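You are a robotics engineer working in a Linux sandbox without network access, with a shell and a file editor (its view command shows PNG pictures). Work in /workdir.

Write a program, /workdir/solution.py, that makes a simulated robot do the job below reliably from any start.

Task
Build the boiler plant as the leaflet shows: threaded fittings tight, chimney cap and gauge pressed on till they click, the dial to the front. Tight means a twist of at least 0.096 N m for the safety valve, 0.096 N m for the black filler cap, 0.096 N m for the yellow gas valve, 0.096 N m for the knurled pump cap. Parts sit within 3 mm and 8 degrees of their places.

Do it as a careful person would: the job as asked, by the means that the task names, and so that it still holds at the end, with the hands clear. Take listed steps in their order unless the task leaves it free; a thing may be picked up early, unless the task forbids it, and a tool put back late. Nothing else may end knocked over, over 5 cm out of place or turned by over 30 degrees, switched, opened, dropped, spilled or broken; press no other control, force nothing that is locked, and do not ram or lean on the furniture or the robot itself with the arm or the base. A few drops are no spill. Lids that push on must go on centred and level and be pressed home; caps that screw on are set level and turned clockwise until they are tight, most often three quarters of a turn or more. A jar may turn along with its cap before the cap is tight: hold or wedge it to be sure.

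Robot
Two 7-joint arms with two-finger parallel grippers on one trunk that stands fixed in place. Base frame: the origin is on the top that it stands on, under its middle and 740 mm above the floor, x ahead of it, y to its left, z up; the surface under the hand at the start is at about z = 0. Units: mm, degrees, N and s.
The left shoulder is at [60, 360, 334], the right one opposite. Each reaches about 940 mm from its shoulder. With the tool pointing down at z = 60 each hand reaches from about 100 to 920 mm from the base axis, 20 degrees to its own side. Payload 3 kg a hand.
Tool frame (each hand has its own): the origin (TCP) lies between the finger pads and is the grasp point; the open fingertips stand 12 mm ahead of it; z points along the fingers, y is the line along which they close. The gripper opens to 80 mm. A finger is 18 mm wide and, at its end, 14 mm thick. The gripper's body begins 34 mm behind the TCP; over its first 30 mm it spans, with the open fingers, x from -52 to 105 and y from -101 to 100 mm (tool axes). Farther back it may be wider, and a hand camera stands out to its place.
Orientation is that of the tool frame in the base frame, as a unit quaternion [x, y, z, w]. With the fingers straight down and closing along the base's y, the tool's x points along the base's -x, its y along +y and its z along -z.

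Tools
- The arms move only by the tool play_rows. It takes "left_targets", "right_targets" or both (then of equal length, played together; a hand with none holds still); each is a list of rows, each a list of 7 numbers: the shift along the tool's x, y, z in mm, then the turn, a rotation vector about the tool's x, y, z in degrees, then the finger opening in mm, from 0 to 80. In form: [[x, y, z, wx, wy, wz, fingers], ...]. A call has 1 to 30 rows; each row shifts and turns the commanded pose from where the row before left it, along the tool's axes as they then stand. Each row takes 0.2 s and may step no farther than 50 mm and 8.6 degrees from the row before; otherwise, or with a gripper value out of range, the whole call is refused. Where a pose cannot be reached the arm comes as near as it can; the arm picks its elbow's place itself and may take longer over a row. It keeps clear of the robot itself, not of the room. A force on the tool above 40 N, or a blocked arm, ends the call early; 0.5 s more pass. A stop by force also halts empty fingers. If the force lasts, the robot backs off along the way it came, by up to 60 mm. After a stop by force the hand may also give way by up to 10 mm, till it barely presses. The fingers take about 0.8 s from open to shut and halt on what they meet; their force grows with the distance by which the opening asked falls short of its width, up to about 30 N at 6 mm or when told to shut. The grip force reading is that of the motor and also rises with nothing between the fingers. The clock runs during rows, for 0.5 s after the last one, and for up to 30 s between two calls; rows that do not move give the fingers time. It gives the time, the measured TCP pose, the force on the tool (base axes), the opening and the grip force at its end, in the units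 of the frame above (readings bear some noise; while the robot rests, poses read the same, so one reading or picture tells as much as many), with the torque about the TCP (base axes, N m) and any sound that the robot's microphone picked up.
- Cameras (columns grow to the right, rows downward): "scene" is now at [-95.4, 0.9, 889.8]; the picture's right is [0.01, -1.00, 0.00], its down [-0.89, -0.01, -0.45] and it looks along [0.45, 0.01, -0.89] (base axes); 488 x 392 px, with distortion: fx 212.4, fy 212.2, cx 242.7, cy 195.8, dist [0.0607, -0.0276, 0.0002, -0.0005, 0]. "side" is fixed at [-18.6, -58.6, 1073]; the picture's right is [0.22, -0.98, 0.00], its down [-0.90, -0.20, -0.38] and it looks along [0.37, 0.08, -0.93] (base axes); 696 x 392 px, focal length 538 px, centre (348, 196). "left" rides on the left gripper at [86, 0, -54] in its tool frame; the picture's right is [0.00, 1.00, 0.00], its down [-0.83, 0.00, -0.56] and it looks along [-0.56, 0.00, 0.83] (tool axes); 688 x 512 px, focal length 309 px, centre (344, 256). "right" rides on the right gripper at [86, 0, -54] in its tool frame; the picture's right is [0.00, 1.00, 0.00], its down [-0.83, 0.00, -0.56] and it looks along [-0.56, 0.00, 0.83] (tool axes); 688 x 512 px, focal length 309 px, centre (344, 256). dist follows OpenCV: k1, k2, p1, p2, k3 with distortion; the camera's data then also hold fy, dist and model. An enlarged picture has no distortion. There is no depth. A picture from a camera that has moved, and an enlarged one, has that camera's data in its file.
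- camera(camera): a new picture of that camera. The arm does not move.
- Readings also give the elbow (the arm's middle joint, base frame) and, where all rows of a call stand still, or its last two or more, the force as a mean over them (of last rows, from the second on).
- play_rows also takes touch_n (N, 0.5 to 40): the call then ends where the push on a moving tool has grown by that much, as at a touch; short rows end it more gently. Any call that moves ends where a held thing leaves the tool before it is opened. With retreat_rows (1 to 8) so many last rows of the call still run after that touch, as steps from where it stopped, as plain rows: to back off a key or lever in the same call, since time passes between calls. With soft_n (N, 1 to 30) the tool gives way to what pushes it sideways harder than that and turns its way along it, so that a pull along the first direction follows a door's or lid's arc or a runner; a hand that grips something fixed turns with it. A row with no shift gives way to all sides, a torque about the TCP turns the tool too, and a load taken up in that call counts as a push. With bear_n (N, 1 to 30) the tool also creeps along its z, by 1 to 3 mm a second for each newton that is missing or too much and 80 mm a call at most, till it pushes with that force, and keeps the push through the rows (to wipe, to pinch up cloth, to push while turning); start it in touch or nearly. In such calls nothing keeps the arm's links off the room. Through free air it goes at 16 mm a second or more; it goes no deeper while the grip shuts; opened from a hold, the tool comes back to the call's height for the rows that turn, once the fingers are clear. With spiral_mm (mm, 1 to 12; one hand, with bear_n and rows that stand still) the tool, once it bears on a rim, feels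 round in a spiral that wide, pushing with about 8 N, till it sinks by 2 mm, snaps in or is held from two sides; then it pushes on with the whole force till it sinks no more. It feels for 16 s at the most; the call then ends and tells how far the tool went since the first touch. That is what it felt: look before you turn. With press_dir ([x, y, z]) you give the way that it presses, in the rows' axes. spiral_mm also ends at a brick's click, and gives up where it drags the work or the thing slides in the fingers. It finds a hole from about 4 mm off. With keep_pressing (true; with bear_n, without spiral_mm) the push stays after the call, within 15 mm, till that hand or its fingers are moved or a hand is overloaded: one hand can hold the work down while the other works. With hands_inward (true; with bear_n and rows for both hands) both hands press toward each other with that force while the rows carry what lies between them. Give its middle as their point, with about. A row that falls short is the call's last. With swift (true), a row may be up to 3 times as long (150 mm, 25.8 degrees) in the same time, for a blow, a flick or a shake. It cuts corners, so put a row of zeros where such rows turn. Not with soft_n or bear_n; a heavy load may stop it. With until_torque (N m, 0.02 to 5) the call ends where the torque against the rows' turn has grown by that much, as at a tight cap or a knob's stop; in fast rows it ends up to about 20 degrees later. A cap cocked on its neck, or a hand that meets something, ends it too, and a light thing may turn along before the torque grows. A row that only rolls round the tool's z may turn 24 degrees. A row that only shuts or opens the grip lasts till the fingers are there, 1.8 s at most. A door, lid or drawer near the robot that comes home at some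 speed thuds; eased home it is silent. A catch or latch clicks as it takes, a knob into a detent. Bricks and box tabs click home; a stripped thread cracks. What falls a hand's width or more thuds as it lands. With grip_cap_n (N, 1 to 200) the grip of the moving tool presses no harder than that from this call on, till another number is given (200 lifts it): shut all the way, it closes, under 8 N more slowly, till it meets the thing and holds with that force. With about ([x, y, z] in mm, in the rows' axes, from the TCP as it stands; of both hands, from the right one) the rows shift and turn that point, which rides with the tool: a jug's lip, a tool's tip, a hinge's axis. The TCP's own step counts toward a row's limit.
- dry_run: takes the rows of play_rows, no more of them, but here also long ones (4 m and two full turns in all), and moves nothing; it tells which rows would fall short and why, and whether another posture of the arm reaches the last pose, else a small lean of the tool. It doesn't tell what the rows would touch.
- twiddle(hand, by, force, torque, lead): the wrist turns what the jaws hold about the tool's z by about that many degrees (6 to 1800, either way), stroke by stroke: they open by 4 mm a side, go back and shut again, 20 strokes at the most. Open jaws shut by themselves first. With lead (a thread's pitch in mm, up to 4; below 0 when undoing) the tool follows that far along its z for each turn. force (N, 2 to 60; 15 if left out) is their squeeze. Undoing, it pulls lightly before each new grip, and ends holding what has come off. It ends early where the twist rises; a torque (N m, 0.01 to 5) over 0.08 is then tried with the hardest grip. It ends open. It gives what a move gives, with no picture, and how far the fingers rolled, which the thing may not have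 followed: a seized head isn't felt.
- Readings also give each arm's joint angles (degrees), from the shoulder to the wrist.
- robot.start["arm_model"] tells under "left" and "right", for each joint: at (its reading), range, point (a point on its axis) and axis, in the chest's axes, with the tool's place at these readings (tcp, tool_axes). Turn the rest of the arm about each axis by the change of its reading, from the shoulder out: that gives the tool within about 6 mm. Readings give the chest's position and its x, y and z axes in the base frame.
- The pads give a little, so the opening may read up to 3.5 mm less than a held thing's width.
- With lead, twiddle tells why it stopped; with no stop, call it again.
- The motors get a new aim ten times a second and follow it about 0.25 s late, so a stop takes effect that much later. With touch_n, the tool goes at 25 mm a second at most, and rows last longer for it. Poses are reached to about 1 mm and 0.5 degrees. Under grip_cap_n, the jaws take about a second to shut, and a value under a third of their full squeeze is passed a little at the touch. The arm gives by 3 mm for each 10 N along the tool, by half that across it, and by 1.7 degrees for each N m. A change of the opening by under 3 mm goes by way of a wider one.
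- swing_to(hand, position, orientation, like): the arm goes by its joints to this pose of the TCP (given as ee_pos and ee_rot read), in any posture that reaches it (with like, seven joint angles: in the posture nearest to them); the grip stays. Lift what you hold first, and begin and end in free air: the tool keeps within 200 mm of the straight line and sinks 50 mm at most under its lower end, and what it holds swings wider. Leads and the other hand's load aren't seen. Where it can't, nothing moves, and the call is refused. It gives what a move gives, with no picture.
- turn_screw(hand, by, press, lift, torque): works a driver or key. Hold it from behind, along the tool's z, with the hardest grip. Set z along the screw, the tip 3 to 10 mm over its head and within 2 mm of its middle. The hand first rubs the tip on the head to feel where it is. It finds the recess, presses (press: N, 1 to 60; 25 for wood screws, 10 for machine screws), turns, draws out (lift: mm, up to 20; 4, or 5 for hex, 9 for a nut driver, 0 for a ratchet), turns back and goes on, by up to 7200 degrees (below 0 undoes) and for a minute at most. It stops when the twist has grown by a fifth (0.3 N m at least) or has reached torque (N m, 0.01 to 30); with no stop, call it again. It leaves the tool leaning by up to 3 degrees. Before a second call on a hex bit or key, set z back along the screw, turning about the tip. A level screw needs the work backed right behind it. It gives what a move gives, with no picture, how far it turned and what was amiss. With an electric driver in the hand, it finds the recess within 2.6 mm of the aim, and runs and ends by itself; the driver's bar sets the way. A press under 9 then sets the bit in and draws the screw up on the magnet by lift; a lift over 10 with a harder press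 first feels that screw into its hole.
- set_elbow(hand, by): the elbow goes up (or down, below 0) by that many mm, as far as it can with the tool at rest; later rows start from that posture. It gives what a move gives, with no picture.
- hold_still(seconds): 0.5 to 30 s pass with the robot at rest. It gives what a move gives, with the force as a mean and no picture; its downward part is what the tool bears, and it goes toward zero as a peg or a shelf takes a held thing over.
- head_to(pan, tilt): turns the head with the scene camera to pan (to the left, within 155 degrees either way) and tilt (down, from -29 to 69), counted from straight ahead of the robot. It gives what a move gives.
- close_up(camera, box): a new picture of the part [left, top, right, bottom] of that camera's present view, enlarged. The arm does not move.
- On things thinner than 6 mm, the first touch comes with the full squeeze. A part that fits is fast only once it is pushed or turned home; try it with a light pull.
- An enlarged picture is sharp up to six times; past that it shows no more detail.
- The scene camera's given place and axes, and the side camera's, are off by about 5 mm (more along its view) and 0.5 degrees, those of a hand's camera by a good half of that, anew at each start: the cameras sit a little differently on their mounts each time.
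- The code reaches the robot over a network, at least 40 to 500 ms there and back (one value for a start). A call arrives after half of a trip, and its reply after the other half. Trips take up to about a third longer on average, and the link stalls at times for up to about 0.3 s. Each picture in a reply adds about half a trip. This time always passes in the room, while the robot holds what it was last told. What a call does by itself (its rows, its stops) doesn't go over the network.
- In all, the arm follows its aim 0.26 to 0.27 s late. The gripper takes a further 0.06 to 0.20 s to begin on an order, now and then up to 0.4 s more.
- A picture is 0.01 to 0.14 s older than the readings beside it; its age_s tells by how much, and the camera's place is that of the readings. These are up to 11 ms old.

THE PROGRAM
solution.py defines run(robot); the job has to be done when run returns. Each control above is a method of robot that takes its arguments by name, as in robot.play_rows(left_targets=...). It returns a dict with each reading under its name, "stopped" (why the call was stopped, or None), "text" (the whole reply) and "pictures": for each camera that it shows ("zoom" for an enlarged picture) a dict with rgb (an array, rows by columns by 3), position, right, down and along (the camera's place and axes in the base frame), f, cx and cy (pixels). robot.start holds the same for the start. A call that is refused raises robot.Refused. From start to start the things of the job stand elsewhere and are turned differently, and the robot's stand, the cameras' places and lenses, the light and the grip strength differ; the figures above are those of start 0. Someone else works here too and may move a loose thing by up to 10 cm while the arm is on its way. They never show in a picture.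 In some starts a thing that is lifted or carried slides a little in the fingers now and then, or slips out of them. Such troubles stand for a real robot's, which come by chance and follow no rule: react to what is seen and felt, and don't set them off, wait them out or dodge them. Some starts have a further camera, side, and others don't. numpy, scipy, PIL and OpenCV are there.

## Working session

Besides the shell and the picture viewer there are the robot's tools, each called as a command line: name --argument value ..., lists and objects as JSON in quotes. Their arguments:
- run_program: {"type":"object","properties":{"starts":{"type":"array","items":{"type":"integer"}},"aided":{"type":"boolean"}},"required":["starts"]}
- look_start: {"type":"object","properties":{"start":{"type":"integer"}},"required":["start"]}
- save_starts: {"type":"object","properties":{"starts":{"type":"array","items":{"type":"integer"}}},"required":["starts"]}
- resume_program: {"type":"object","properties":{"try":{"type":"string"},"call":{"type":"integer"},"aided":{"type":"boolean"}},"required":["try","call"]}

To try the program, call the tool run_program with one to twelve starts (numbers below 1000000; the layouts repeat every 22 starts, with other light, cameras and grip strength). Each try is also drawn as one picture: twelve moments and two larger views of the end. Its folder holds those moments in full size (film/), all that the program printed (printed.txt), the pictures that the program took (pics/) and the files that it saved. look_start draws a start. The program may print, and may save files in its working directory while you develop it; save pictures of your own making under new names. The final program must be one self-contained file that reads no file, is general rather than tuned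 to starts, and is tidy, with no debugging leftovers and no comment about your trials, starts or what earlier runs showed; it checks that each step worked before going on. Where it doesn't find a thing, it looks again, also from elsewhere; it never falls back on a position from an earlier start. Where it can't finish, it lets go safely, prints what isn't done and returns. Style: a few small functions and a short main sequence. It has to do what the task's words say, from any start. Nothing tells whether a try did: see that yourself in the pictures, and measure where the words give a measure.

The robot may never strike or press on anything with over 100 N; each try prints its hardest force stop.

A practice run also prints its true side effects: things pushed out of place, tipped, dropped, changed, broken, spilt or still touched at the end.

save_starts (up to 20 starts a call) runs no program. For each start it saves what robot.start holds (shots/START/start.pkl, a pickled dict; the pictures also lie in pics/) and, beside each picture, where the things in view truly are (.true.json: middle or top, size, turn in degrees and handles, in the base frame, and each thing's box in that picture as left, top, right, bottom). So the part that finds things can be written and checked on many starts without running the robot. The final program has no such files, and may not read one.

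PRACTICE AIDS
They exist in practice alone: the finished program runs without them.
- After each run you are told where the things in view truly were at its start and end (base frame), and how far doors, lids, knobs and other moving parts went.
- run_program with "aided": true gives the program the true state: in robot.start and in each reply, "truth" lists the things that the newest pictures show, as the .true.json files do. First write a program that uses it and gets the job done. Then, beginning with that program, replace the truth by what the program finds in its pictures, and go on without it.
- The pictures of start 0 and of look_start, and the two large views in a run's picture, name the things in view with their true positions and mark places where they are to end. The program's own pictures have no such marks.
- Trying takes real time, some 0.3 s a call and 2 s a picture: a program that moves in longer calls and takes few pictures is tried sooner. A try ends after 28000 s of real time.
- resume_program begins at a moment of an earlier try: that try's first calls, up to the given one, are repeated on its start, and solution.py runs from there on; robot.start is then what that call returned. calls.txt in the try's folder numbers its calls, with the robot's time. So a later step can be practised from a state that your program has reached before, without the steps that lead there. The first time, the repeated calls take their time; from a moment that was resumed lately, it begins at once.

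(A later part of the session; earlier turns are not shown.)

```bash
cd /workdir && cat src/70_skills.py src/90_main.py
```

```text
# ---------------------------------------------------------------- taking, setting and fastening parts

SEATED = play(1.5, 0.5, 0.4, 1)
STILL, TIGHT, MOST_TURNING = [[0.0] * 7], 0.12, 2200


def sits(part, views):
    """Whether the pictures show a part at its place, or on its thread above it. If so, it is given that pose."""
    believed, fits = part.pose, []
    if not all(host is PLATE or host.built for host in part.hosts) or apart(believed, part.place)[0] > 10:
        return False
    for part.pose in (believed, nearest_twin(part, shift(z=part.thread * (not part.fast)) @ part.place, believed)):
        support = fit_outlines({part: play(2, 2, 2, 3), **dict.fromkeys(part.hosts, SEATED)}, views, (3, 2, 1))
        fits.append((support[part][0], part.pose))
    support, pose = max(fits, key=lambda fit: fit[0])
    error = inv(nearest_twin(part, part.place, pose)) @ pose
    (x, y, z), turned = error[:3, 3], rotvec(error) * [1, 1, not part.round]
    good = support > 0.25 and np.hypot(x, y) < 2.2 and -2.5 < z < (1.6 if part.fast else 2.2 + part.thread) and np.linalg.norm(turned) < 5
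    note("sits" if good else "SITS NOT", part.name, support, error[:3, 3], turned)  # dev
    part.pose = pose if good else believed
    return good


def nearest_twin(part, pose, to):
    twins = pose @ part.twins
    return twins[apart(twins, to)[1].argmin()]


def settle(part, views):
    """Settles the pose of a loose part from close pictures of it."""
    expected, part.pose = part.pose, None
    for view in views:
        read_colours(view, standing())
    if not views or not settle_on(part, expected, views):
        part.pose = expected
        raise Lost(part)
    if angle(part.pose[:3, 2], UP) < 4:
        part.pose = frame(part.middle) @ turn("z", rotvec(part.pose)[2]) @ frame(-part.shape.middle)
        fit_outlines({part: play(3, 3, 0.3, 10)}, views, (2, 1))
    note("inspect", part.name, "%.2f %.2f" % part.trust, part.middle.round(), "tilt %.0f" % angle(part.pose[:3, 2], UP), off(part, expected))  # dev


def clear_of(part, hold):
    """The step back along the tool that frees the open fingers of a part."""
    inside = carry(hold, part.shape.cloud)
    return shift(z=inside[abs(inside[:, 0]) < 15, 2].min() - 22)


def way_over(arm, goal, relief, before=()):
    """A way to bring the held part over a goal, if there is one, and the tool's pose for each height over it."""
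    for _ in range(3 if len(arm.load.twins) > 1 else 1):
        twist = stance(arm, arm.load, arm.hold, arm.width, goal, relief)

        def above(height):
            return shift(z=height) @ goal.pose() @ twist @ inv(arm.hold)

        path = arm.way_to(above(goal.depth + 22), relief, [above(0)], before)
        if path is not None:
            break
    return path, above


def can_carry(part, grasp):
    """Whether the hand that is over a part could take it on to the grasp's goal."""
    arm, tool = grasp.arm, part.pose @ grasp.pose
    arm.load, arm.hold, arm.width = part, inv(grasp.pose), grasp.width
    path, _ = way_over(arm, grasp.goal, Relief([part]), [tool, shift(z=25) @ tool])
    arm.load = None
    if path is None:
        arm.refused.append(tool)
    return path is not None


def come_over(part, choose_grasp, whim):
    """Brings a hand over a part, set for the first chosen grasp that its arm can see through; none if there is none."""
    for more in range(8):
        grasp = choose_grasp(part, whim + more // 3)
        if not grasp:
            break
        note("PLAN", part.name, grasp.cost, grasp.arm.side, grasp.width, grasp.opening, grasp.pose[:3, 3], "lean %.0f" % angle((part.pose @ grasp.pose)[:3, 2], -UP), [h.name for h in grasp.goal.hosts] if grasp.goal else grasp.stroke)  # dev
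        arm, tool, relief = grasp.arm, part.pose @ grasp.pose, Relief()
        arm.other.park(relief)
        arm.opening = grasp.opening
        if arm.drive(arm.way_to(tool @ clear_of(part, inv(grasp.pose)), relief, [tool])):
            if not grasp.goal or can_carry(part, grasp):
                return grasp
    note("NOGRASP", part.name, part.middle.round())  # dev
    return None


def take_hold(part, grasp, views):
    """Makes sure that the part is still under the hand, and closes the fingers on it."""
    arm, back, expected = grasp.arm, clear_of(part, inv(grasp.pose)), part.pose
    view, near = View(arm, part.middle, part.shape.radius + 12), play(3, 1, 1, 0.1 if part.round else 3)
    support, length = fit_outlines({part: near}, [view], (3, 1.5))[part]
    note("hover", part.name, support, length, off(part, expected))  # dev
    if support < 0.17 and length > 20:
        part.pose = expected
        raise Lost(part)
    fit_outlines({part: near}, views + [view], (2, 1))
    goal = part.pose @ grasp.pose
    arm.go(goal @ back @ shift(z=6), 5)
    if arm.go(goal, 5, touch_n=5) and apart(arm.pose, goal)[0] > 3:
        arm.go(arm.pose @ back)
        raise Trouble(f"the hand met something on its way to the {part.name}")
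    x, y, z = (inv(arm.pose) @ goal)[:3, 3]
    arm.width, arm.hold = arm.grip(0), shift(x, 0, z) @ inv(grasp.pose)
    note("gripped", part.name, arm.width, grasp.width, x, y, z, arm.reads("grip_force"))  # dev
    if not -4.5 < arm.width - grasp.width < 2.5:
        let_go(arm, part, max(grasp.opening, min(arm.width + 6, 80)))
        raise Trouble(f"the fingers did not close on the {part.name} as they should")


def let_go(arm, part, opening=None):
    arm.load = None
    arm.grip(opening or arm.reads("opening") + RELEASE[1] + 1)
    arm.go(arm.pose @ clear_of(part, arm.hold), 10)


def lift(arm, part):
    """Lifts the held part, unless it turns out to be fast to something."""
    on_its_place = part.finish and all(host.built for host in part.hosts) and apart(part.pose, part.place)[0] < 6
    start, arm.origin, arm.load, part.pose = arm.pose, part.pose, part, None
    if arm.go(shift(z=25) @ start, 5, touch_n=3 if on_its_place else 12):
        arm.go(start, 5)
        part.pose, part.fast = arm.origin, on_its_place and part.finish == "click"
        let_go(arm, part)
        raise Trouble(f"the {part.name} does not come away")
    part.fast = False


def sight_load(arm, goal, helped, reaches):
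    """Finds how the held part lies in the hand, where it may have slid, and where its hosts are."""
    part, expected = arm.load, arm.pose @ arm.hold
    centre = (goal.pose()[:3, 3] + UP * goal.depth + carry(expected, [part.shape.middle])[0]) / 2
    views = [View(each, centre, part.shape.radius + 25) for each in ([arm, arm.other] if helped else [arm])]
    before = {host: host.pose for host in goal.hosts}  # dev
    in_hand, fits = play((3, 0.4), 3, (1.5, 6), 2, arm.pose), []
    for down, swing in itertools.product((0, 7, 14), (0, -14, 14)):
        part.pose = shift(z=-down) @ arm.pose @ turn("y", swing) @ arm.hold
        fits.append((fit_outlines({part: in_hand}, views, reaches, most=200)[part][0] - 0.004 * (down + abs(swing)), part.pose))
        if fits[0][0] > 0.42 or len(reaches) < 3:
            break
    part.pose = max(fits, key=lambda fit: fit[0])[1]
    support = fit_outlines({part: in_hand, **dict.fromkeys(goal.hosts, SEATED)}, views, reaches)
    note("sight", part.name, "%.2f %d" % support[part], len(views), len(fits), (inv(arm.pose) @ part.pose @ inv(expected) @ arm.pose)[:3, 3], rotvec(inv(arm.pose) @ part.pose @ inv(expected) @ arm.pose), *["| %.2f %s" % (support[h][0], off(h, before[h])) for h in goal.hosts])  # dev
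    arm.hold, part.pose = inv(arm.pose) @ part.pose if support[part][0] > 0.17 else arm.hold, None
    for host in goal.hosts:
        if support[host][0] < 0.17 and support[host][1] > 40:
            raise Lost(host)


def line_up(arm, goal, above):
    """Brings the held part right over its goal, as both hands' cameras see it."""
    arm.go(above(goal.depth + 12), 4, touch_n=4)
    mouth = goal.pose()[:3, 3] + UP * (goal.depth + 3)
    helped = close_look(mouth, arm.load.shape.radius + 25, [(arm.pose @ LENS)[:3, 3]], arms=[arm.other],
                        targets=mouth + np.outer([0, 15], UP))
    try:
        sight_load(arm, goal, helped, (6, 3, 1.5, 1))
        arm.go(above(goal.depth + 5), 4)
        sight_load(arm, goal, helped, (2, 1))
    finally:
        if helped:
            arm.other.withdraw()
    if Relief().room(above(0)[None], hand_points(arm.reads("opening")))[0] < -1.3:
        raise Trouble(f"the {arm.load.name} has slid too far in the fingers")
    arm.go(above(goal.depth + 1.5), 3)


def insert(arm, goal, above):
    """Lowers the held part into or onto its goal, feeling for it if need be; tells whether it went home."""
    part = arm.load
    arm.go(above(-2), 2, touch_n=5)
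    down = (-arm.pose[2, :3]).tolist()
    note("lowered", part.name, (arm.pose - above(0))[:3, 3])  # dev
    if (arm.pose - above(0))[2, 3] > 2:
        arm.play(STILL * 10, bear_n=8, spiral_mm=3, press_dir=down)
        note("spiral", part.name, (arm.pose - above(0))[:3, 3])  # dev
    home = (arm.pose - above(0))[2, 3] < 2.2
    if home and goal.finish == "click":
        for force in (10, 16, 24):
            if force == 10 or not part.fast:
                arm.play(STILL * 6, bear_n=force, press_dir=down)
        return part.fast
    if home and goal.finish == "screw":
        arm.follow(arc(arm.pose, goal.pose()[:3, 3], 15), until_torque=0.1)
    return home or part.fast


def put(arm, goal):
    """Brings the held part to its goal, sets it there and lets go."""
    part, (path, above) = arm.load, way_over(arm, goal, Relief())
    if not arm.drive(path):
        raise Trouble(f"the {arm.side} arm cannot bring the {part.name} where it should")
    if goal.hosts:
        for _ in range(3):
            line_up(arm, goal, above)
            if insert(arm, goal, above):
                break
            arm.go(shift(z=goal.depth + 16) @ arm.pose, 5)
        else:
            raise Trouble(f"the {part.name} does not go home")
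    else:
        arm.go(above(-5), 3, touch_n=3)
    part.pose = arm.pose @ arm.hold
    let_go(arm, part)


def arc(pose, centre, degrees):
    """Poses, a row apart, that turn a pose clockwise about the upright through a point."""
    angles = np.linspace(0, -degrees, max(int(abs(degrees) / 7.5) + 2, 5 * (degrees > 0)))[1:]
    return nudge(pose, np.outer(angles, [0, 0, 0, 0, 0, 1]), centre)


def tighten(part, views, whim):
    """Turns a part on its thread, stroke by stroke, till three strokes have early on met more than the twist asked for."""
    grasp = come_over(part, turning_grasp, whim)
    if not grasp:
        raise Trouble(f"there is no room to turn the {part.name}")
    take_hold(part, grasp, views)
    arm, centre, start, resisted = grasp.arm, part.pose[:3, 3], part.pose @ grasp.pose, 0
    for number in range(MOST_TURNING // grasp.stroke):
        stopped = arm.follow(arc(arm.pose, centre, grasp.stroke), until_torque=TIGHT)
        turned = rotvec(start @ inv(arm.pose))[2]
        resisted += "torque" in (stopped or "") and turned < 0.6 * grasp.stroke
        note("stroke", number, turned, "T", arm.reads("torque")[2], "F", arm.reads("wrist_force"), resisted)  # dev
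        if resisted == 3:
            part.fast = True
            break
        arm.grip(grasp.opening)
        arm.follow(arc(nudge(start, [0, 0, 0, 0, 0, -turned], centre), centre, -turned))
        arm.grip(0)
    MARGIN_TEST(arm, grasp, start, centre, turned)  # dev
    let_go(arm, part, grasp.opening)
    if not part.fast:
        raise Trouble(f"the {part.name} does not come tight")


# ---------------------------------------------------------------- the job

SURVEY_POINTS = np.array([(230, -430, 0), (490, -400, 0), (440, -130, 0), (220, -150, 0),
                          (220, 150, 0), (440, 130, 0), (490, 430, 0), (230, 470, 0)])


def survey_table():
    return survey(SURVEY_POINTS, 100, [290, 340], [52, 62], 2)


def find_everything():
    """Finds the boards, the leaflet and the bedplate from high up, then the parts from nearer."""
    views = survey(np.array([(360, 270, 0), (360, -270, 0)]), 280, [420, 480], [55, 65, 75], 3)
    find_furniture(views)
    views += survey_table()
    for view in views:
        read_colours(view, [])
    LEAFLET.pose = improve(LEAFLET, LEAFLET.pose[None], views, [8, 15, 0, 0, 0, 2])[0][0]
    fit_outlines(dict.fromkeys(FURNITURE, FLAT), views, [8, 4, 2], play(3, 3, 0.3, 0.3), 200)
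    find_parts(PARTS, views)


def search(part):
    """Looks for a part round where it last was, then for all loose parts on the whole table."""
    spot, part.pose, part.built = part.middle * [1, 1, 0], None, False
    views = survey([spot], 85, [250, 300], [50, 62, 74], 5)
    if not views or not find_parts([part], views, spot[:2] - 150, spot[:2] + 150):
        find_parts([each for each in PARTS if not each.built], views + survey_table())
    note("SEARCHED", part.name, spot.round(), part.middle.round(), "%.2f %.2f" % part.trust)  # dev


def check_plant():
    """Finds the bedplate anew, with what is built on it, and unticks the parts that no longer sit right."""
    built, before = [part for part in PARTS if part.built], PLATE.pose
    views = survey([PLATE.middle + 30 * UP], 85, [290, 340], [45, 60], 4)
    if fit_outlines({PLATE: FLAT}, views, (6, 3, 1.5))[PLATE][0] < 0.27:
        find_plate(views)
    for part in built:
        part.pose = PLATE.pose @ inv(before) @ part.pose
    note("CHECK plate", off(PLATE, before))  # dev
    for part in built:
        if not (part is WING and PUMP_CAP.built or sits(part, views)):
            part.built = sits(part, look_at(part.middle, part.shape.radius + 18, [part]))


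def move(part, views, choose_grasp, whim):
    """Takes a loose part where the chosen grasp leads; tells whether there was one."""
    settle(part, views)
    grasp = come_over(part, choose_grasp, whim)
    if grasp:
        take_hold(part, grasp, views)
        lift(grasp.arm, part)
        put(grasp.arm, grasp.goal)
    return grasp


def advance(part, setbacks):
    """Looks at a part and does what is due: ticks it off, tightens it or moves it. Returns what is in its way."""
    views = look_at(part.middle, part.shape.radius + 18, [part])
    if not sits(part, views) or part.finish == "click" and not part.fast:
        if not move(part, views, grasp_aside if setbacks % 4 == 3 else next_grasp, setbacks):
            return blockers(part, setbacks)
    elif part.finish == "screw" and not part.fast:
        tighten(part, views, setbacks)
    else:
        part.built = True
    return []


def set_back():
    """Sets a part that is still held down again where it was taken from."""
    for arm in ARMS:
        if arm.load:
            put(arm, Goal(lambda: arm.origin, [], 8, None))


def attempt(step, *arguments):
    """Runs a step; after trouble, frees the hands and finds what has gone astray. Tells whether all went well."""
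    try:
        step(*arguments)
        return True
    except Trouble as trouble:
        note("TROUBLE", trouble)  # dev
        lost = [trouble.thing] if isinstance(trouble, Lost) else []
    try:
        set_back()
    except Lost as trouble:
        lost.append(trouble.thing)
    if lost:
        check_plant()
    for thing in lost:
        if thing in PARTS and not thing.built:
            search(thing)
    return False


def set_aside(part, whim):
    if not move(part, look_at(part.middle, part.shape.radius + 18, [part]), grasp_aside, whim):
        raise Trouble(f"the {part.name} cannot be moved aside")


def clear_away(parts):
    """Moves these parts out of the way; one that resists is tried again after the others."""
    for whim in range(3):
        parts = [part for part in parts if not attempt(set_aside, part, whim)]


def build_step(part, tries):
    clear_away(advance(part, max(tries - 2, 0)))


def build():
    """Fits the parts in the leaflet's order, till a last look at the whole finds each in its place."""
    tries = Counter()
    clear_away([part for part in PARTS if in_the_way(part)])
    while not all(part.built for part in PARTS):
        part = next(part for part in PARTS if not part.built)
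        if tries[part] > 14:
            raise Trouble(f"the {part.name} could not be fitted")
        attempt(build_step, part, tries[part])
        tries[part] += 1
        checkpoint(part)  # dev
        if all(part.built for part in PARTS):
            check_plant()


def run(robot):
    robot = Counted(robot)  # dev
    READINGS.update(robot.start)
    ARMS[:] = [Arm(robot, "left"), Arm(robot, "right")]
    try:
        if not resume(robot):  # dev
            find_everything()
            checkpoint(None)  # dev
        build()
    except (Trouble, robot.Refused) as trouble:
        print("Stopped:", trouble)
        with suppress(Trouble, robot.Refused):
            set_back()
    for arm in ARMS:
        with suppress(Trouble, robot.Refused):
            arm.park(Relief(floor=85))
    undone = [part.name for part in PARTS if not part.built]
    print("Not done: " + ", ".join(undone) if undone else "The boiler plant is built.")
```

```bash
cd /workdir && cat src/45_view.py src/50_edges.py
```

```text
# ---------------------------------------------------------------- views

class View:
    """A picture of a hand's camera: the whole, or enlarged round a point."""

    def __init__(self, arm, point=None, radius=None):
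        self.arm, self.hand, self.offset = arm, arm.pose, np.zeros(3)
        self.robot_parts = [part for each in ARMS for part in each.solids] + [(WRIST, arm.other.pose)]
        self.arm_balls = np.concatenate([arm.body[:5], arm.other.body[:10], POST_BALLS])
        if radius is None:
            picture = arm.robot.camera(camera=arm.side)["pictures"][arm.side]
        else:
            seen = carry(inv(arm.pose @ LENS @ arm.mount), [point])[0]
            half = np.clip(309 * radius * np.linalg.norm(seen) / seen[2] ** 2, 43, 256) * np.array([344 / 256, 1])
            centre = np.clip(309 * seen[:2] / seen[2] + [344, 256], half, [688, 512] - half)
            box = np.r_[centre - half, centre + half].round().astype(int).tolist()
            picture = arm.robot.close_up(camera=arm.side, box=box)["pictures"]["zoom"]
        self.rgb, self.f, self.centre = picture["rgb"], picture["f"], np.array([picture["cx"], picture["cy"]]) - 0.5
        self.given = frame(picture["position"], np.column_stack([picture[k] for k in ("right", "down", "along")]))
        keep_view(self)  # dev

    @property
    def pose(self):
        return frame(self.offset) @ self.given @ self.arm.mount

    @property
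    def eye(self):
        return self.pose[:3, 3]

    def project(self, points):
        pose = self.pose.astype(points.dtype)
        seen = (points - pose[:3, 3]) @ pose[:3, :3]
        return seen[..., :2] * (self.f / np.maximum(seen[..., 2:], 1)) + self.centre.astype(points.dtype)


def viewpoints(point, distances, slopes):
    """Tool poses from which the camera sees a point, and the directions from that point to the camera."""
    heading, slope, distance = np.array(list(itertools.product(range(0, 360, 15), slopes, distances)), float).T
    sight = (turn("z", heading) @ turn("y", slope))[:, :3, 0] * -1
    turned = turn("z", heading) @ turn("y", np.clip(slope - 64, -30, 8)) @ TOOL_DOWN
    return frame(point + sight * distance[:, None] - (turned @ LENS)[:, :3, 3]) @ turned, sight


def go_and_see(arms, point, relief, distances, slopes, dislike, helping=False):
    """Brings one of the arms to where its camera has the best free sight of a point."""
    poses, sights = viewpoints(point, distances, slopes)
    choices = []
    for arm in arms:
        angles, strain = arm.strain(poses, relief)
        points = carry(poses, hand_points(arm.opening)[::3])
        cost = strain + dislike(sights, (poses @ LENS)[:, :3, 3]) + abs(angles - arm.reads("joint angles")).max(1) / 150
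        cost += np.maximum(relief.depth(points).max(1) + 18, 0) * 10 + np.maximum(70 - post_room(points), 0) ** 2 / 100
        cost += np.maximum(-arm.sign * poses[:, 1, 3], 0) / 100 + 1.5 * (not helping and not arm.other.parked)
        choices += [(cost[k], arm.side, k, arm, angles[k]) for k in np.nonzero((strain < 8) & (cost < 40))[0]]
    failed = []
    for _, _, k, arm, angles in sorted(choices):
        way = np.linspace(arm.reads("joint angles"), angles, 12)[1:]
        fresh = len(failed) < 5 and all(other is not arm or angle(sights[k], sight) > 25 for other, sight in failed)
        if fresh and (not helping or ball_gap(arm.balls(way), arm.other.body).min() > 40):
            if not helping:
                arm.other.park(relief)
            if arm.drive(arm.way_to(poses[k], relief)):
                return arm
            failed.append((arm, sights[k]))
    return None


def unlike(earlier):
    """A dislike for sights near earlier ones."""
    return lambda sights, eyes: sum(6 * np.exp(-(angle(sights, e) / 40) ** 2) for e in earlier)


def survey(points, floor, distances, slopes, count):
    """Whole pictures of each point from several sides, taken from above a least height."""
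    views, relief = [], Relief(floor=floor)
    for point in points:
        sights = []
        for _ in range(count):
            arm = go_and_see([ARMS[int(point[1] < 0)]], point, relief, distances, slopes, unlike(sights))
            if arm:
                views.append(View(arm))
                sights.append(views[-1].eye - point)
    return views


def close_look(point, radius, earlier, without=(), arms=ARMS, targets=None):
    """One more enlarged picture of a point, with a free sight and from another side than these; none if it can't be had."""
    bodies = [(thing.shape, thing.pose) for thing in standing() if thing not in without]
    bodies += arms[0].other.solids if len(arms) == 1 else []
    quads = np.concatenate([carry(pose, shape.quads) for shape, pose in bodies])
    targets = point + radius / 4 * spread(6) * [1, 1, 0] if targets is None else targets

    def dislike(sights, eyes):
        blocked = np.mean([hidden(eyes, target, quads) for target in targets], axis=0)
        return 12 * blocked + unlike([eye - point for eye in earlier])(sights, eyes) + np.linalg.norm(eyes - point, axis=1) / 100

    distances = np.array([180, 240, 320]) + radius / 2
    arm = go_and_see(arms, point, Relief(), distances, [32, 45, 58], dislike, helping=len(arms) == 1)
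    return [View(arm, point, radius)] if arm else []


def look_at(point, radius, without, count=2):
    """Enlarged pictures of a point from several sides."""
    views = []
    for _ in range(count):
        views += close_look(point, radius, [view.eye for view in views], without)
    return views


# ---------------------------------------------------------------- fitting outlines to the pictures' edges

def in_sight(view, points, things):
    """Which points show in a picture, with neither these things nor the robot in front of them."""
    uv, eye = view.project(points), view.eye
    shown = (uv > 3).all(1) & (uv < np.array(view.rgb.shape[1::-1]) - 4).all(1)
    rays, bodies = unit(points - eye), view.robot_parts + [(thing.shape, thing.pose) for thing in things]
    for shape, pose in bodies:
        toward = carry(pose, [shape.middle])[0] - eye
        near = shown & (np.linalg.norm(np.cross(rays, toward), axis=1) < shape.radius)
        if near.any():
            back = inv(pose)
            shown[near] = ~hidden(carry(back, points[near]), carry(back, [eye])[0], shape.quads)
    toward = view.arm_balls[:, :3] - eye
    along = np.clip(rays @ toward.T, 0, np.linalg.norm(points - eye, axis=1)[:, None])
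    return shown & (np.linalg.norm(rays[:, None] * along[..., None] - toward, axis=2) > view.arm_balls[:, 3]).all(1)


def visible_outline(thing, view, most=400):
    """Points of a thing's outline that show in a picture, the directions across them (own axes), and weights."""
    points, across, contour = thing.shape.outline(carry(inv(thing.pose), [view.eye])[0])
    uv = view.project(carry(thing.pose, points))
    keep = np.nonzero((uv > 3).all(1) & (uv < view.rgb.shape[1::-1]).all(1))[0]
    every = len(keep) // most + 1
    keep = keep[::every]
    keep = keep[in_sight(view, carry(thing.pose, points[keep]), standing())]
    return points[keep], across[keep], np.where(contour[keep], 0.1, 0.06), every


def edge_peaks(view, points, across, reach):
    """For each outline point, the offsets (mm) and strengths of the picture's four best edges along it."""
    pixel = np.linalg.norm(points.mean(0) - view.eye) / view.f
    step = max(0.8 * pixel, reach / 20)
    count = max(np.ceil(reach / step), 2)
    t = np.arange(-count - 3, count + 4) * step
    sideways = np.cross(across, unit(points - view.eye)) * max(1.5 * pixel, 0.3)
    grid = (points[:, None] + sideways[:, None] * np.c_[[-1, 0, 1]])[:, :, None] + across[:, None, None] * t[:, None]
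    uv = view.project(grid.reshape(len(points), -1, 3).astype("f4"))
    tone = cv2.remap(view.rgb, uv, None, cv2.INTER_LINEAR, borderMode=cv2.BORDER_REPLICATE).astype("f4")
    tone = (tone / (tone.mean(1, keepdims=True) + 25)).reshape(len(points), 3, len(t), 3)
    tone = (tone[:, :, :-2] + 2 * tone[:, :, 1:-1] + tone[:, :, 2:]) / 4
    line = tone.mean(1)
    slope = np.linalg.norm(line[:, 2:] - line[:, :-2], axis=2)
    skew = np.linalg.norm(tone[:, 2, 2:-2] - tone[:, 0, 2:-2], axis=2) * step / np.linalg.norm(sideways[0])
    left, mid, right = slope[:, :-2], slope[:, 1:-1], slope[:, 2:]
    clear = np.maximum(mid - 1.2 * skew - 0.02, 0)
    strength = clear / (clear + 0.12) * (mid > left) * (mid >= right)
    offset = t[3:-3] + step * np.clip(0.5 * (right - left) / (2 * mid - left - right + 1e-6), -0.5, 0.5)
    best = np.argsort(-strength, axis=1)[:, :4]
    return np.take_along_axis(offset, best, 1), np.take_along_axis(strength, best, 1), np.full(len(points), pixel)


def settle_edges(rates, offsets, strengths, pixels, weights, stiffness, slack, reach):
    """The parameter step that moves the outline points onto edges, trusting ever nearer ones."""
    step = np.zeros(rates.shape[1])
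    for width in np.geomspace(reach / 2, reach / 6, 8):
        width = np.hypot(width, 0.5 * pixels)[:, None]
        like = strengths * np.exp(-0.5 * ((offsets - (rates @ step)[:, None]) / width) ** 2)
        share = like / (like.sum(1, keepdims=True) + 0.25) * weights[:, None] / width ** 2
        normal = rates.T @ (rates * share.sum(1)[:, None]) + stiffness
        step = np.linalg.solve(normal, rates.T @ (share * offsets).sum(1) + stiffness @ slack)
    return step, like.max(1)


def play(across, up, tilt, yaw, axes=HERE):
    """The stiffness of a pose that is trusted to so many mm and degrees along and about these axes."""
    both = np.kron(np.eye(2), axes[:3, :3])
    return both @ np.diag(1 / np.r_[np.broadcast_to(across, 2), up, np.broadcast_to(tilt, 2), yaw] ** 2) @ both.T


FLAT, LOOSE, FIXED = play(20, 0.02, 0.01, 10), play(8, 4, 10, 15), play(0.2, 0.2, 0.1, 0.1)


def fit_outlines(stiffness, views, reaches, mounts=None, most=400):
    """Moves things, each as freely as its stiffness allows, till their outlines lie on the pictures' edges.

    Each picture may shift a little, and the cameras' mounts move too if their stiffness is given.
    Returns for each thing how well its outline is borne out (0 to 1) and how many of its points showed.
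    """
    things = list(stiffness)
    blocks = [stiffness[t] for t in things] + [FIXED * 1e6 if mounts is None else mounts] * 2 + [np.eye(3) / 0.3 ** 2] * len(views)
    moved, first = np.zeros(sum(map(len, blocks))), np.cumsum([0] + [len(b) for b in blocks])
    for view in views:
        view.offset = np.zeros(3)
    for number, reach in enumerate(reaches):
        if number < 2:
            outlines = [(i, j, *visible_outline(thing, view, most)) for i, thing in enumerate(things)
                        for j, view in enumerate(views)]
        rows, middles = [], [thing.middle for thing in things]
        for i, j, points, across, weights, every in (o for o in outlines if len(o[2]) > 3):
            view, pose = views[j], things[i].pose
            points, across = carry(pose, points), across @ pose[:3, :3].T
            rates, lens = np.zeros((len(points), len(moved)), "f4"), view.pose[:3, :3]
            mount, own = first[len(things) + ARMS.index(view.arm)], first[len(things) + 2 + j]
            rates[:, first[i]:first[i] + 6] = np.c_[across, np.radians(np.cross(points - middles[i], across))]
            rates[:, mount:mount + 6] = -np.c_[across @ lens, np.radians(np.cross(points - view.eye, across)) @ lens]
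            rates[:, own:own + 3] = -across
            rows.append((rates, *edge_peaks(view, points, across, reach), weights, np.tile([i, every], (len(points), 1))))
        if not rows:
            return dict.fromkeys(things, (0, 0))
        *data, owner = map(np.concatenate, zip(*rows))
        step, like = settle_edges(*data, block_diag(*blocks), -moved, reach)
        moved += step
        steps = np.split(step, first[1:-1])
        for thing, middle, part in zip(things, middles, steps):
            thing.pose = nudge(thing.pose, part, middle)
        for arm, part in zip(ARMS, steps[len(things):]):
            arm.mount = arm.mount @ frame(part[:3]) @ spin(part[3:])
        for view, part in zip(views, steps[len(things) + 2:]):
            view.offset = view.offset + part
    borne, length = (np.bincount(owner[:, 0], w * owner[:, 1], len(things)) for w in (like, 1))
    return dict(zip(things, zip(borne / (length + 5), length)))
```

```bash
cd /workdir && cat src/55_colours.py
```

```text
# ---------------------------------------------------------------- finding things by their colours

# Each material as a mixture. A term holds its share, then the means and the spreads of
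# log(red / green), log(blue / green) and log(green), in hundredths, with the table's green made TABLE_GREEN.
TABLE_GREEN = np.array([80, 96, 82])
PALETTE = {
    GREEN: [(95, -17, -14, 469, 4, 4, 17), (5, -17, -14, 430, 5, 5, 30), (30, 62, 6, 410, 4, 3, 13)],
    ENAMEL: [(5, -25, -14, 388, 9, 9, 28), (61, -35, -14, 440, 6, 4, 15), (34, -19, -5, 454, 5, 5, 19)],
    WOOD: [(3, 19, -21, 400, 7, 5, 28), (10, 21, -18, 449, 4, 5, 27), (87, 19, -17, 482, 4, 4, 17)],
    BRASS: [(55, 22, -67, 423, 14, 15, 23), (8, -2, -40, 423, 7, 10, 27), (28, 18, -48, 478, 6, 12, 34),
            (9, 8, -25, 540, 4, 13, 15)],
    COPPER: [(5, 59, -65, 362, 7, 14, 25), (34, 48, -50, 403, 7, 9, 20), (33, 36, -36, 419, 10, 8, 20),
             (23, 33, -28, 467, 6, 6, 30), (5, 20, -15, 535, 8, 8, 15)],
    LAGGING: [(78, 42, -26, 402, 6, 8, 29), (22, 30, -8, 444, 6, 8, 17)],
    BLACK: [(29, 10, -6, 354, 7, 7, 18), (30, -8, -7, 345, 7, 7, 30), (10, 19, -13, 355, 6, 8, 30),
            (31, 2, 9, 413, 4, 5, 30)],
    STEEL: [(25, 0, 6, 457, 5, 6, 28), (25, 1, 6, 521, 4, 6, 25), (25, -14, -10, 415, 7, 5, 25),
            (25, 22, -16, 425, 6, 5, 25)],
    RED: [(65, 87, -9, 351, 13, 7, 28), (25, 67, 3, 425, 12, 5, 23), (10, 40, 5, 460, 12, 6, 25)],
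    BLUE: [(46, -22, 28, 391, 15, 11, 34), (31, -35, 49, 428, 7, 6, 20), (22, -20, 41, 460, 5, 5, 18)],
    YELLOW: [(15, 23, -75, 430, 9, 23, 17), (55, 24, -87, 481, 4, 13, 22), (30, 18, -55, 502, 5, 11, 16)],
    WHITE: [(30, 0, -2, 480, 7, 6, 20), (70, 4, 0, 516, 4, 5, 16)],
    PAPER: [(100, 3, 2, 500, 6, 6, 30)],
}
HUE_LOW, HUE_STEP, HUE_COUNT = np.array([-60, -120, 260]), np.array([4, 4, 14]), np.array([45, 48, 22])
ON_TABLE, ON_PLATE, ON_BOARD, ON_ANY, COVERED = range(5)
SIDES = spin([(0, 0, 0), (180, 0, 0), (0, 90, 0), (90, 0, 0), (0, -90, 0), (-90, 0, 0)])


def gain_table():
    """For each material, background and colour: from 1 where the colour speaks for the material to -1 against."""
    hues = HUE_LOW + (np.indices(HUE_COUNT).reshape(3, -1).T + 0.5) * HUE_STEP
    like = np.array([sum(t[0] * np.exp(-0.5 * (((hues - t[1:4]) / t[4:]) ** 2).sum(1)) / np.prod(t[4:])
                         for t in PALETTE[m]) for m in range(len(PALETTE))])
    ground = np.stack([*like[:3], like[:3].max(0)])
    gains = np.zeros((len(like), 5, len(hues)), "f4")
    for m, own in enumerate(like):
        rival = 0.3 * np.delete(like, [GREEN, ENAMEL, WOOD, PAPER, m], 0).max(0)
        blame = 0 if m in (ENAMEL, WOOD, PAPER) else 0.5
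        gains[m, :4] = (own - ground - blame * rival) / (own + ground + rival + 1e-4)
    gains[STEEL] = gains[STEEL].clip(-0.15)
    return gains.reshape(len(like), -1)


GAINS = gain_table()


def bench_grid(spacing, low=BENCH[0], high=BENCH[1], z=0):
    x, y = np.meshgrid(*(np.arange(a, b, spacing) for a, b in zip(low, high)), indexing="ij")
    return np.stack([x, y, np.full(x.shape, z)], -1).astype("f4")


def pixels(view, points):
    """Each point's pixel, by its number; what falls outside goes to the picture's rim."""
    u, v = np.moveaxis(view.project(points) + np.float32(0.5), -1, 0)
    high, wide = view.rgb.shape[:2]
    return v.clip(0, high - 1).astype(np.int32) * wide + u.clip(0, wide - 1).astype(np.int32)


def balance_colours(views):
    """Sets each camera's colour gains so that the table has its usual green."""
    for arm in ARMS:
        rgb = np.concatenate([v.rgb.reshape(-1, 3)[pixels(v, bench_grid(15))] for v in views if v.arm is arm]).reshape(-1, 3)
        red, green, blue = rgb.T.astype(float)
        arm.gains = TABLE_GREEN / np.median(rgb[(green > 1.02 * red) & (green > 1.05 * blue) & (green < 1.4 * red)], axis=0)


def find_bench(views):
    """Draws in the far and the side edges of the region searched to those of the green table."""
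    grid = bench_grid(5)
    colours = np.array([view.colours[pixels(view, grid)] for view in views])
    seen = colours < HUE_COUNT.prod()
    green = (GAINS[GREEN, colours + seen * ON_BOARD * HUE_COUNT.prod()] > 0.95).sum(0) > 0.5 * seen.sum(0)
    for axis in (0, 1):
        on = np.moveaxis(grid, axis, 0)[green.mean(1 - axis) > 0.12, 0, axis]
        BENCH[:, axis] = on[0], on[-1] - 5


def cover(view, bodies, balls=()):
    """Takes the pixels that these bodies and balls fill out of a picture's colours."""
    mask = np.zeros(view.rgb.shape[:2], np.uint8)
    for shape, pose in bodies:
        quads = shape.quads[(shape.materials != WOOD) & (shape.materials != ENAMEL)]
        for quad in view.project(carry(pose, quads)).clip(-2e4, 2e4).round().astype(np.int32):
            cv2.fillConvexPoly(mask, quad, 1)
    for ball in balls:
        rim = ball[:3] + ball[3] * SIGHTS
        if carry(inv(view.pose), rim)[:, 2].min() > 10:
            cv2.fillConvexPoly(mask, cv2.convexHull(view.project(rim).clip(-2e4, 2e4).astype(np.int32)), 1)
    size = 2 * int(1.2 + view.f / 350) + 1
    view.colours[cv2.dilate(mask, np.ones((size, size), np.uint8)).ravel() > 0] = COVERED * HUE_COUNT.prod()


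def read_colours(view, known):
    """Notes each pixel's colour and background, leaving out the robot, the known things and the room beyond."""
    tone = np.log(np.minimum(view.rgb * view.arm.gains.astype("f4"), 255) + 12) * 100
    hue = np.stack([tone[..., 0] - tone[..., 1], tone[..., 2] - tone[..., 1], tone[..., 1]])
    bins = [((h - low) / step).astype(np.int32) for h, low, step in zip(hue, HUE_LOW.tolist(), HUE_STEP.tolist())]
    corner = BENCH[0] - [120, 0]
    plan = np.full((BENCH[1] - corner)[::-1], ON_TABLE, np.uint8)
    for margin in (7, -7):
        for thing, ground in ((BOARD, ON_BOARD), (RACK, ON_BOARD), (PLATE, ON_PLATE)):
            if thing in known:
                box = (thing.shape.corners.max(0) + margin) * [(1, 1, 0), (-1, 1, 0), (-1, -1, 0), (1, -1, 0)]
                cv2.fillConvexPoly(plan, (carry(thing.pose, box)[:, :2] - corner).astype(np.int32),
                                   ON_ANY if margin > 0 else ground)
    lens = np.array([[view.f, 0, view.centre[0]], [0, view.f, view.centre[1]], [0, 0, 1]])
    ground = cv2.warpPerspective(plan, lens @ (inv(view.pose) @ shift(*corner, 6))[:3, [0, 1, 3]], view.rgb.shape[1::-1],
                                 flags=cv2.INTER_NEAREST, borderValue=COVERED)
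    ground[[0, -1]] = ground[:, [0, -1]] = COVERED
    view.colours = (ground.astype(np.int32) * HUE_COUNT.prod() + np.ravel_multi_index(bins, HUE_COUNT, "clip")).astype(np.int32).ravel()
    cover(view, view.robot_parts + [(thing.shape, thing.pose) for thing in known], view.arm_balls)


def best_views(point, views, count=7):
    """The pictures that show the surroundings of a point best."""
    around = (point + 15 * spread(12)).astype("f4")
    worth = [np.mean(v.colours[pixels(v, around)] < COVERED * HUE_COUNT.prod()) ** 2 * v.f / np.linalg.norm(point - v.eye)
             for v in views]
    return [views[k] for k in np.argsort(worth)[::-1][:count] if worth[k] > 0.2 * max(worth)]


def explained(thing, poses, views, every=1):
    """How much of a picture (square mm, on average) each pose of a thing accounts for by its colours."""
    points, materials, shown = thing.shape.dabs
    points, materials, shown = points[::every], materials[::every], shown[:, ::every]
    moved, back, total = carry(poses.astype("f4"), points), inv(poses), np.zeros(len(poses))
    for view in views:
        sight = np.argmax((carry(back, [view.eye])[:, 0] - thing.shape.middle) @ SIGHTS.T, axis=1)
        total += (GAINS[materials, view.colours[pixels(view, moved)]] * shown[sight]).sum(1)
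    return total * every / max(len(views), 1)


def improve(thing, poses, views, spreads, rounds=9):
    """Each of these poses moved, by trial, to where the thing accounts for more; and for how much it does."""
    chance, weights = np.random.default_rng(0), np.log(11 / np.arange(1, 11))
    for size in np.geomspace(1, 0.15, rounds):
        steps = chance.normal(size=(len(poses), 25, 6)) * spreads * size
        steps, middles = np.concatenate([steps, -steps], 1), carry(poses, [thing.shape.middle])
        tried = nudge(poses.repeat(50, 0), steps.reshape(-1, 6), middles[:, 0].repeat(50, 0))
        best = np.argsort(-explained(thing, tried, views, 2).reshape(-1, 50), axis=1)[:, :10, None]
        poses = nudge(poses, weights @ np.take_along_axis(steps, best, 1) / weights.sum(), middles[:, 0])
    return poses, explained(thing, poses, views)


def likely_spots(part, views, low, high, count):
    """The spots between two corners where the pictures agree best on a part's main colours."""
    gain = (0.5 * GAINS[part.shape.shares > 0.2].max(0) + GAINS[part.shape.shares.argmax()].clip(-0.25)).clip(-0.4)
    spacing = 3 + part.shape.radius / 15
    grid = np.stack([bench_grid(spacing, np.maximum(low, BENCH[0] + 25), np.minimum(high, BENCH[1] - 30), z)
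                     for z in np.linspace(6, 1.8 * part.shape.middle[2] + 6, 4)])
    colours = np.array([view.colours[pixels(view, grid)] for view in views])
    votes = gain[colours].sum(0) / ((colours < COVERED * HUE_COUNT.prod()).sum(0) + 0.15 * len(views))
    blur = np.sqrt(part.shape.area) / 5 / spacing
    votes, spots = np.max([cv2.GaussianBlur(layer, (0, 0), blur) for layer in votes], axis=0), []
    votes -= cv2.GaussianBlur(votes, (0, 0), 6 * blur).clip(0)
    along, behind, _ = np.moveaxis(carry(inv(LEAFLET.pose), grid[1]), 2, 0)
    votes[(post_room(grid[1][:, :, None]) < 0) | (abs(along) < 220) & (behind > -70)] = -1
    for _ in range(count):
        spots.append(grid[1].reshape(-1, 3)[votes.argmax()])
        votes[np.linalg.norm(grid[1] - spots[-1], axis=2) < 10 + 0.6 * part.shape.radius] = -1
    return spots


def same_pose(thing, A, B):
    """How far (mm) the thing's corners lie from one pose to the other, allowing for its symmetry."""
    points = thing.shape.corners[::len(thing.shape.corners) // 40 + 1]
    return np.linalg.norm(carry(A @ thing.twins, points) - carry(B, points), axis=2).max(1).min()


def distinct(thing, poses, amounts, count):
    """The best few of these poses that differ from each other and account for nearly as much as the best."""
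    kept = []
    for k in np.argsort(-amounts)[:6 * count]:
        if len(kept) < count and amounts[k] >= amounts.max() - 0.4 * abs(amounts.max()) and all(
                same_pose(thing, poses[k], pose) > 0.5 * thing.shape.radius for pose in kept):
            kept.append(poses[k])
    return np.array(kept)


def resting_poses(part, spot, views, reach, count):
    """The best few ways in which a part may stand or lie near a spot, improved by trial, and their amounts."""
    steps = frame(list(itertools.product((-reach, 0, reach), (-reach, 0, reach), (0, 9))))
    poses = []
    for k, side in enumerate(SIDES[:{1: 6, 2: 4}.get(len(part.twins), 3)] @ frame(-part.shape.heart)):
        headings = turn("z", range(0, 360 // len(part.twins) if k < 2 else 360, 15))
        poses.append(shift(*spot[:2], -carry(side, part.shape.corners)[:, 2].min()) @ headings @ side)
    poses = steps @ np.concatenate(poses)[:, None]
    amounts = explained(part, poses.reshape(-1, 4, 4), views[:5], 4).reshape(len(poses), -1)
    starts = distinct(part, poses[np.arange(len(poses)), amounts.argmax(1)], amounts.max(1), count)
    return improve(part, starts, views, np.repeat([2 + part.shape.radius / 15, 4 + part.shape.radius / 5], 3))


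def best_guess(part, views, low, high, effort):
    """The pose between two corners in which a part accounts for most, that amount, and the pictures used."""
    found = []
    for spot in likely_spots(part, views, low, high, 4 * effort):
        near = best_views(spot, views)
        poses, amounts = resting_poses(part, spot, near, 2 + effort * part.shape.radius / 10, 1 + effort)
        found += [(poses[k], amounts[k], near) for k in np.argsort(-amounts)[:effort]]
    worth = np.array([amount * min(len(near) / 4, 1) for _, amount, near in found]) / part.shape.area
    close = np.nonzero(worth > worth.max() - 0.3 * effort)[0]
    for k in close if len(close) > 1 else []:
        part.pose = found[k][0]
        worth[k] += 1.5 * effort * fit_outlines({part: LOOSE}, found[k][2], (4, 2), most=160)[part][0]
    part.pose = None
    note("  guess", part.name, *["%s %.2f %.2f |" % (carry(f[0], [part.shape.middle])[0].round(), f[1] / part.shape.area, w) for f, w in zip(found, worth)])  # dev
    return found[worth.argmax()]


def choose(thing, poses, views, reaches=(4, 2.5, 1.5), stiffness=LOOSE):
    """Gives a thing the pose, grown from one of these, that edges and colours bear out best; returns how well."""
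    top = thing.shape.corners[thing.shape.corners[:, 2] > thing.shape.corners[:, 2].max() - 0.5]
    stands_on_head = np.ptp(top[:, :2], axis=0).min() > 0.5 * top[0, 2]
    results = []
    for thing.pose in poses:
        edges, length = fit_outlines({thing: stiffness}, views, reaches, most=160)[thing]
        colours = explained(thing, thing.pose[None], views)[0] / thing.shape.area
        odd = np.interp(thing.pose[2, 2], [-0.8, -0.4, 0.6, 0.9], [0.03 if stands_on_head else 0.2, 0.02, 0.02, 0])
        results.append((edges, length, colours, odd, thing.pose))
    usual = np.mean([result[1] for result in results]) + 1
    edges, _, colours, _, thing.pose = max(results, key=lambda r: (r[0] - 0.15) * r[1] / usual + 0.5 * r[2] - r[3])
    note("  choose", thing.name, thing.middle, "tilt %.0f" % angle(thing.pose[:3, 2], UP), " | ".join("%.2f %.2f %.2f t%.0f" % (r[0], r[1] / usual, r[2], angle(r[4][:3, 2], UP)) for r in results))  # dev
    return edges, colours


def flat_pose(thing, views, away_from=None):
    """The pose, flat on the table, in which a big thing accounts for most in all the pictures."""
    spots = bench_grid(55, BENCH[0] + 90, BENCH[1] - 60).reshape(-1, 3)
    if away_from is not None:
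        spots = spots[np.linalg.norm(spots - away_from, axis=1) > 260]
    poses = (frame(spots)[:, None] @ turn("z", range(0, 360, 20))).reshape(-1, 4, 4)
    poses = poses[np.argsort(-explained(thing, poses, views, 8))[:8]]
    poses, amounts = improve(thing, poses, views, [25, 25, 0, 0, 0, 10], 12)
    return poses[amounts.argmax()]


def find_plate(views):
    for view in views:
        read_colours(view, [BOARD, RACK])
    return choose(PLATE, flat_pose(PLATE, views) @ turn("z", [0, 180]), views, (10, 5, 2.5), FLAT)


def find_furniture(views):
    """Finds the boards, the leaflet and the bedplate, and by them how the cameras sit on their mounts."""
    balance_colours(views)
    for view in views:
        read_colours(view, [])
    find_bench(views)
    for view in views:
        read_colours(view, [])
    LEAFLET.pose, BOARD.pose = flat_pose(LEAFLET, views), flat_pose(BOARD, views)
    RACK.pose = flat_pose(BOARD, views, BOARD.middle)
    fit_outlines(dict.fromkeys([BOARD, RACK], FLAT), views, [30, 16, 8, 4], play(3, 3, 0.3, 0.3), 200)
    results, boards = [], [BOARD.pose, RACK.pose]
    for k, flip in itertools.product((0, 1), (0, 180)):
        BOARD.pose, RACK.pose = boards[1 - k], boards[k] @ turn("z", flip)
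        results.append((fit_outlines({RACK: FLAT}, views, [5, 3])[RACK][0], BOARD.pose, RACK.pose))
    note("racks", [round(r[0], 2) for r in results], "bench", BENCH.ravel())  # dev
    _, BOARD.pose, RACK.pose = max(results, key=lambda result: result[0])
    find_plate(views)
    return fit_outlines(dict.fromkeys(FURNITURE, FLAT), views, [25, 12, 6, 3])


def settle_on(part, pose, views):
    """Tries all the ways in which a part may rest where this pose has it; tells whether the best is borne out."""
    poses, amounts = resting_poses(part, carry(pose, [part.shape.heart])[0], views, 2, 10)
    edges, colours = choose(part, [pose, *distinct(part, poses, amounts, 7)], views)
    part.trust = edges, colours  # dev
    return edges > 0.26 and colours > 0.04 and edges + colours > 0.42


def find_parts(parts, views, low=BENCH[0], high=BENCH[1]):
    """Finds parts in the pictures; tells whether all are sure. What accounts for most takes its pixels first."""
    sure = []
    for part in parts:
        part.pose = None
    for view in views:
        read_colours(view, standing())
    for effort in (1, 2, 3):
        guesses = {part: (None, 1.3 * part.shape.area, []) for part in parts if part.pose is None}
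        while guesses:
            part = max(guesses, key=lambda each: guesses[each][1])
            pose, amount, near = guesses.pop(part)
            if pose is None or explained(part, pose[None], near)[0] < amount - 0.1 * abs(amount):
                guesses[part] = best_guess(part, views, low, high, effort)
                continue
            sure += [part] * int(settle_on(part, pose, near))
            if part in sure or effort == 3:
                for view in views:
                    cover(view, [(part.shape, part.pose)])
            else:
                part.pose = None
    return len(sure) == len(parts)
```

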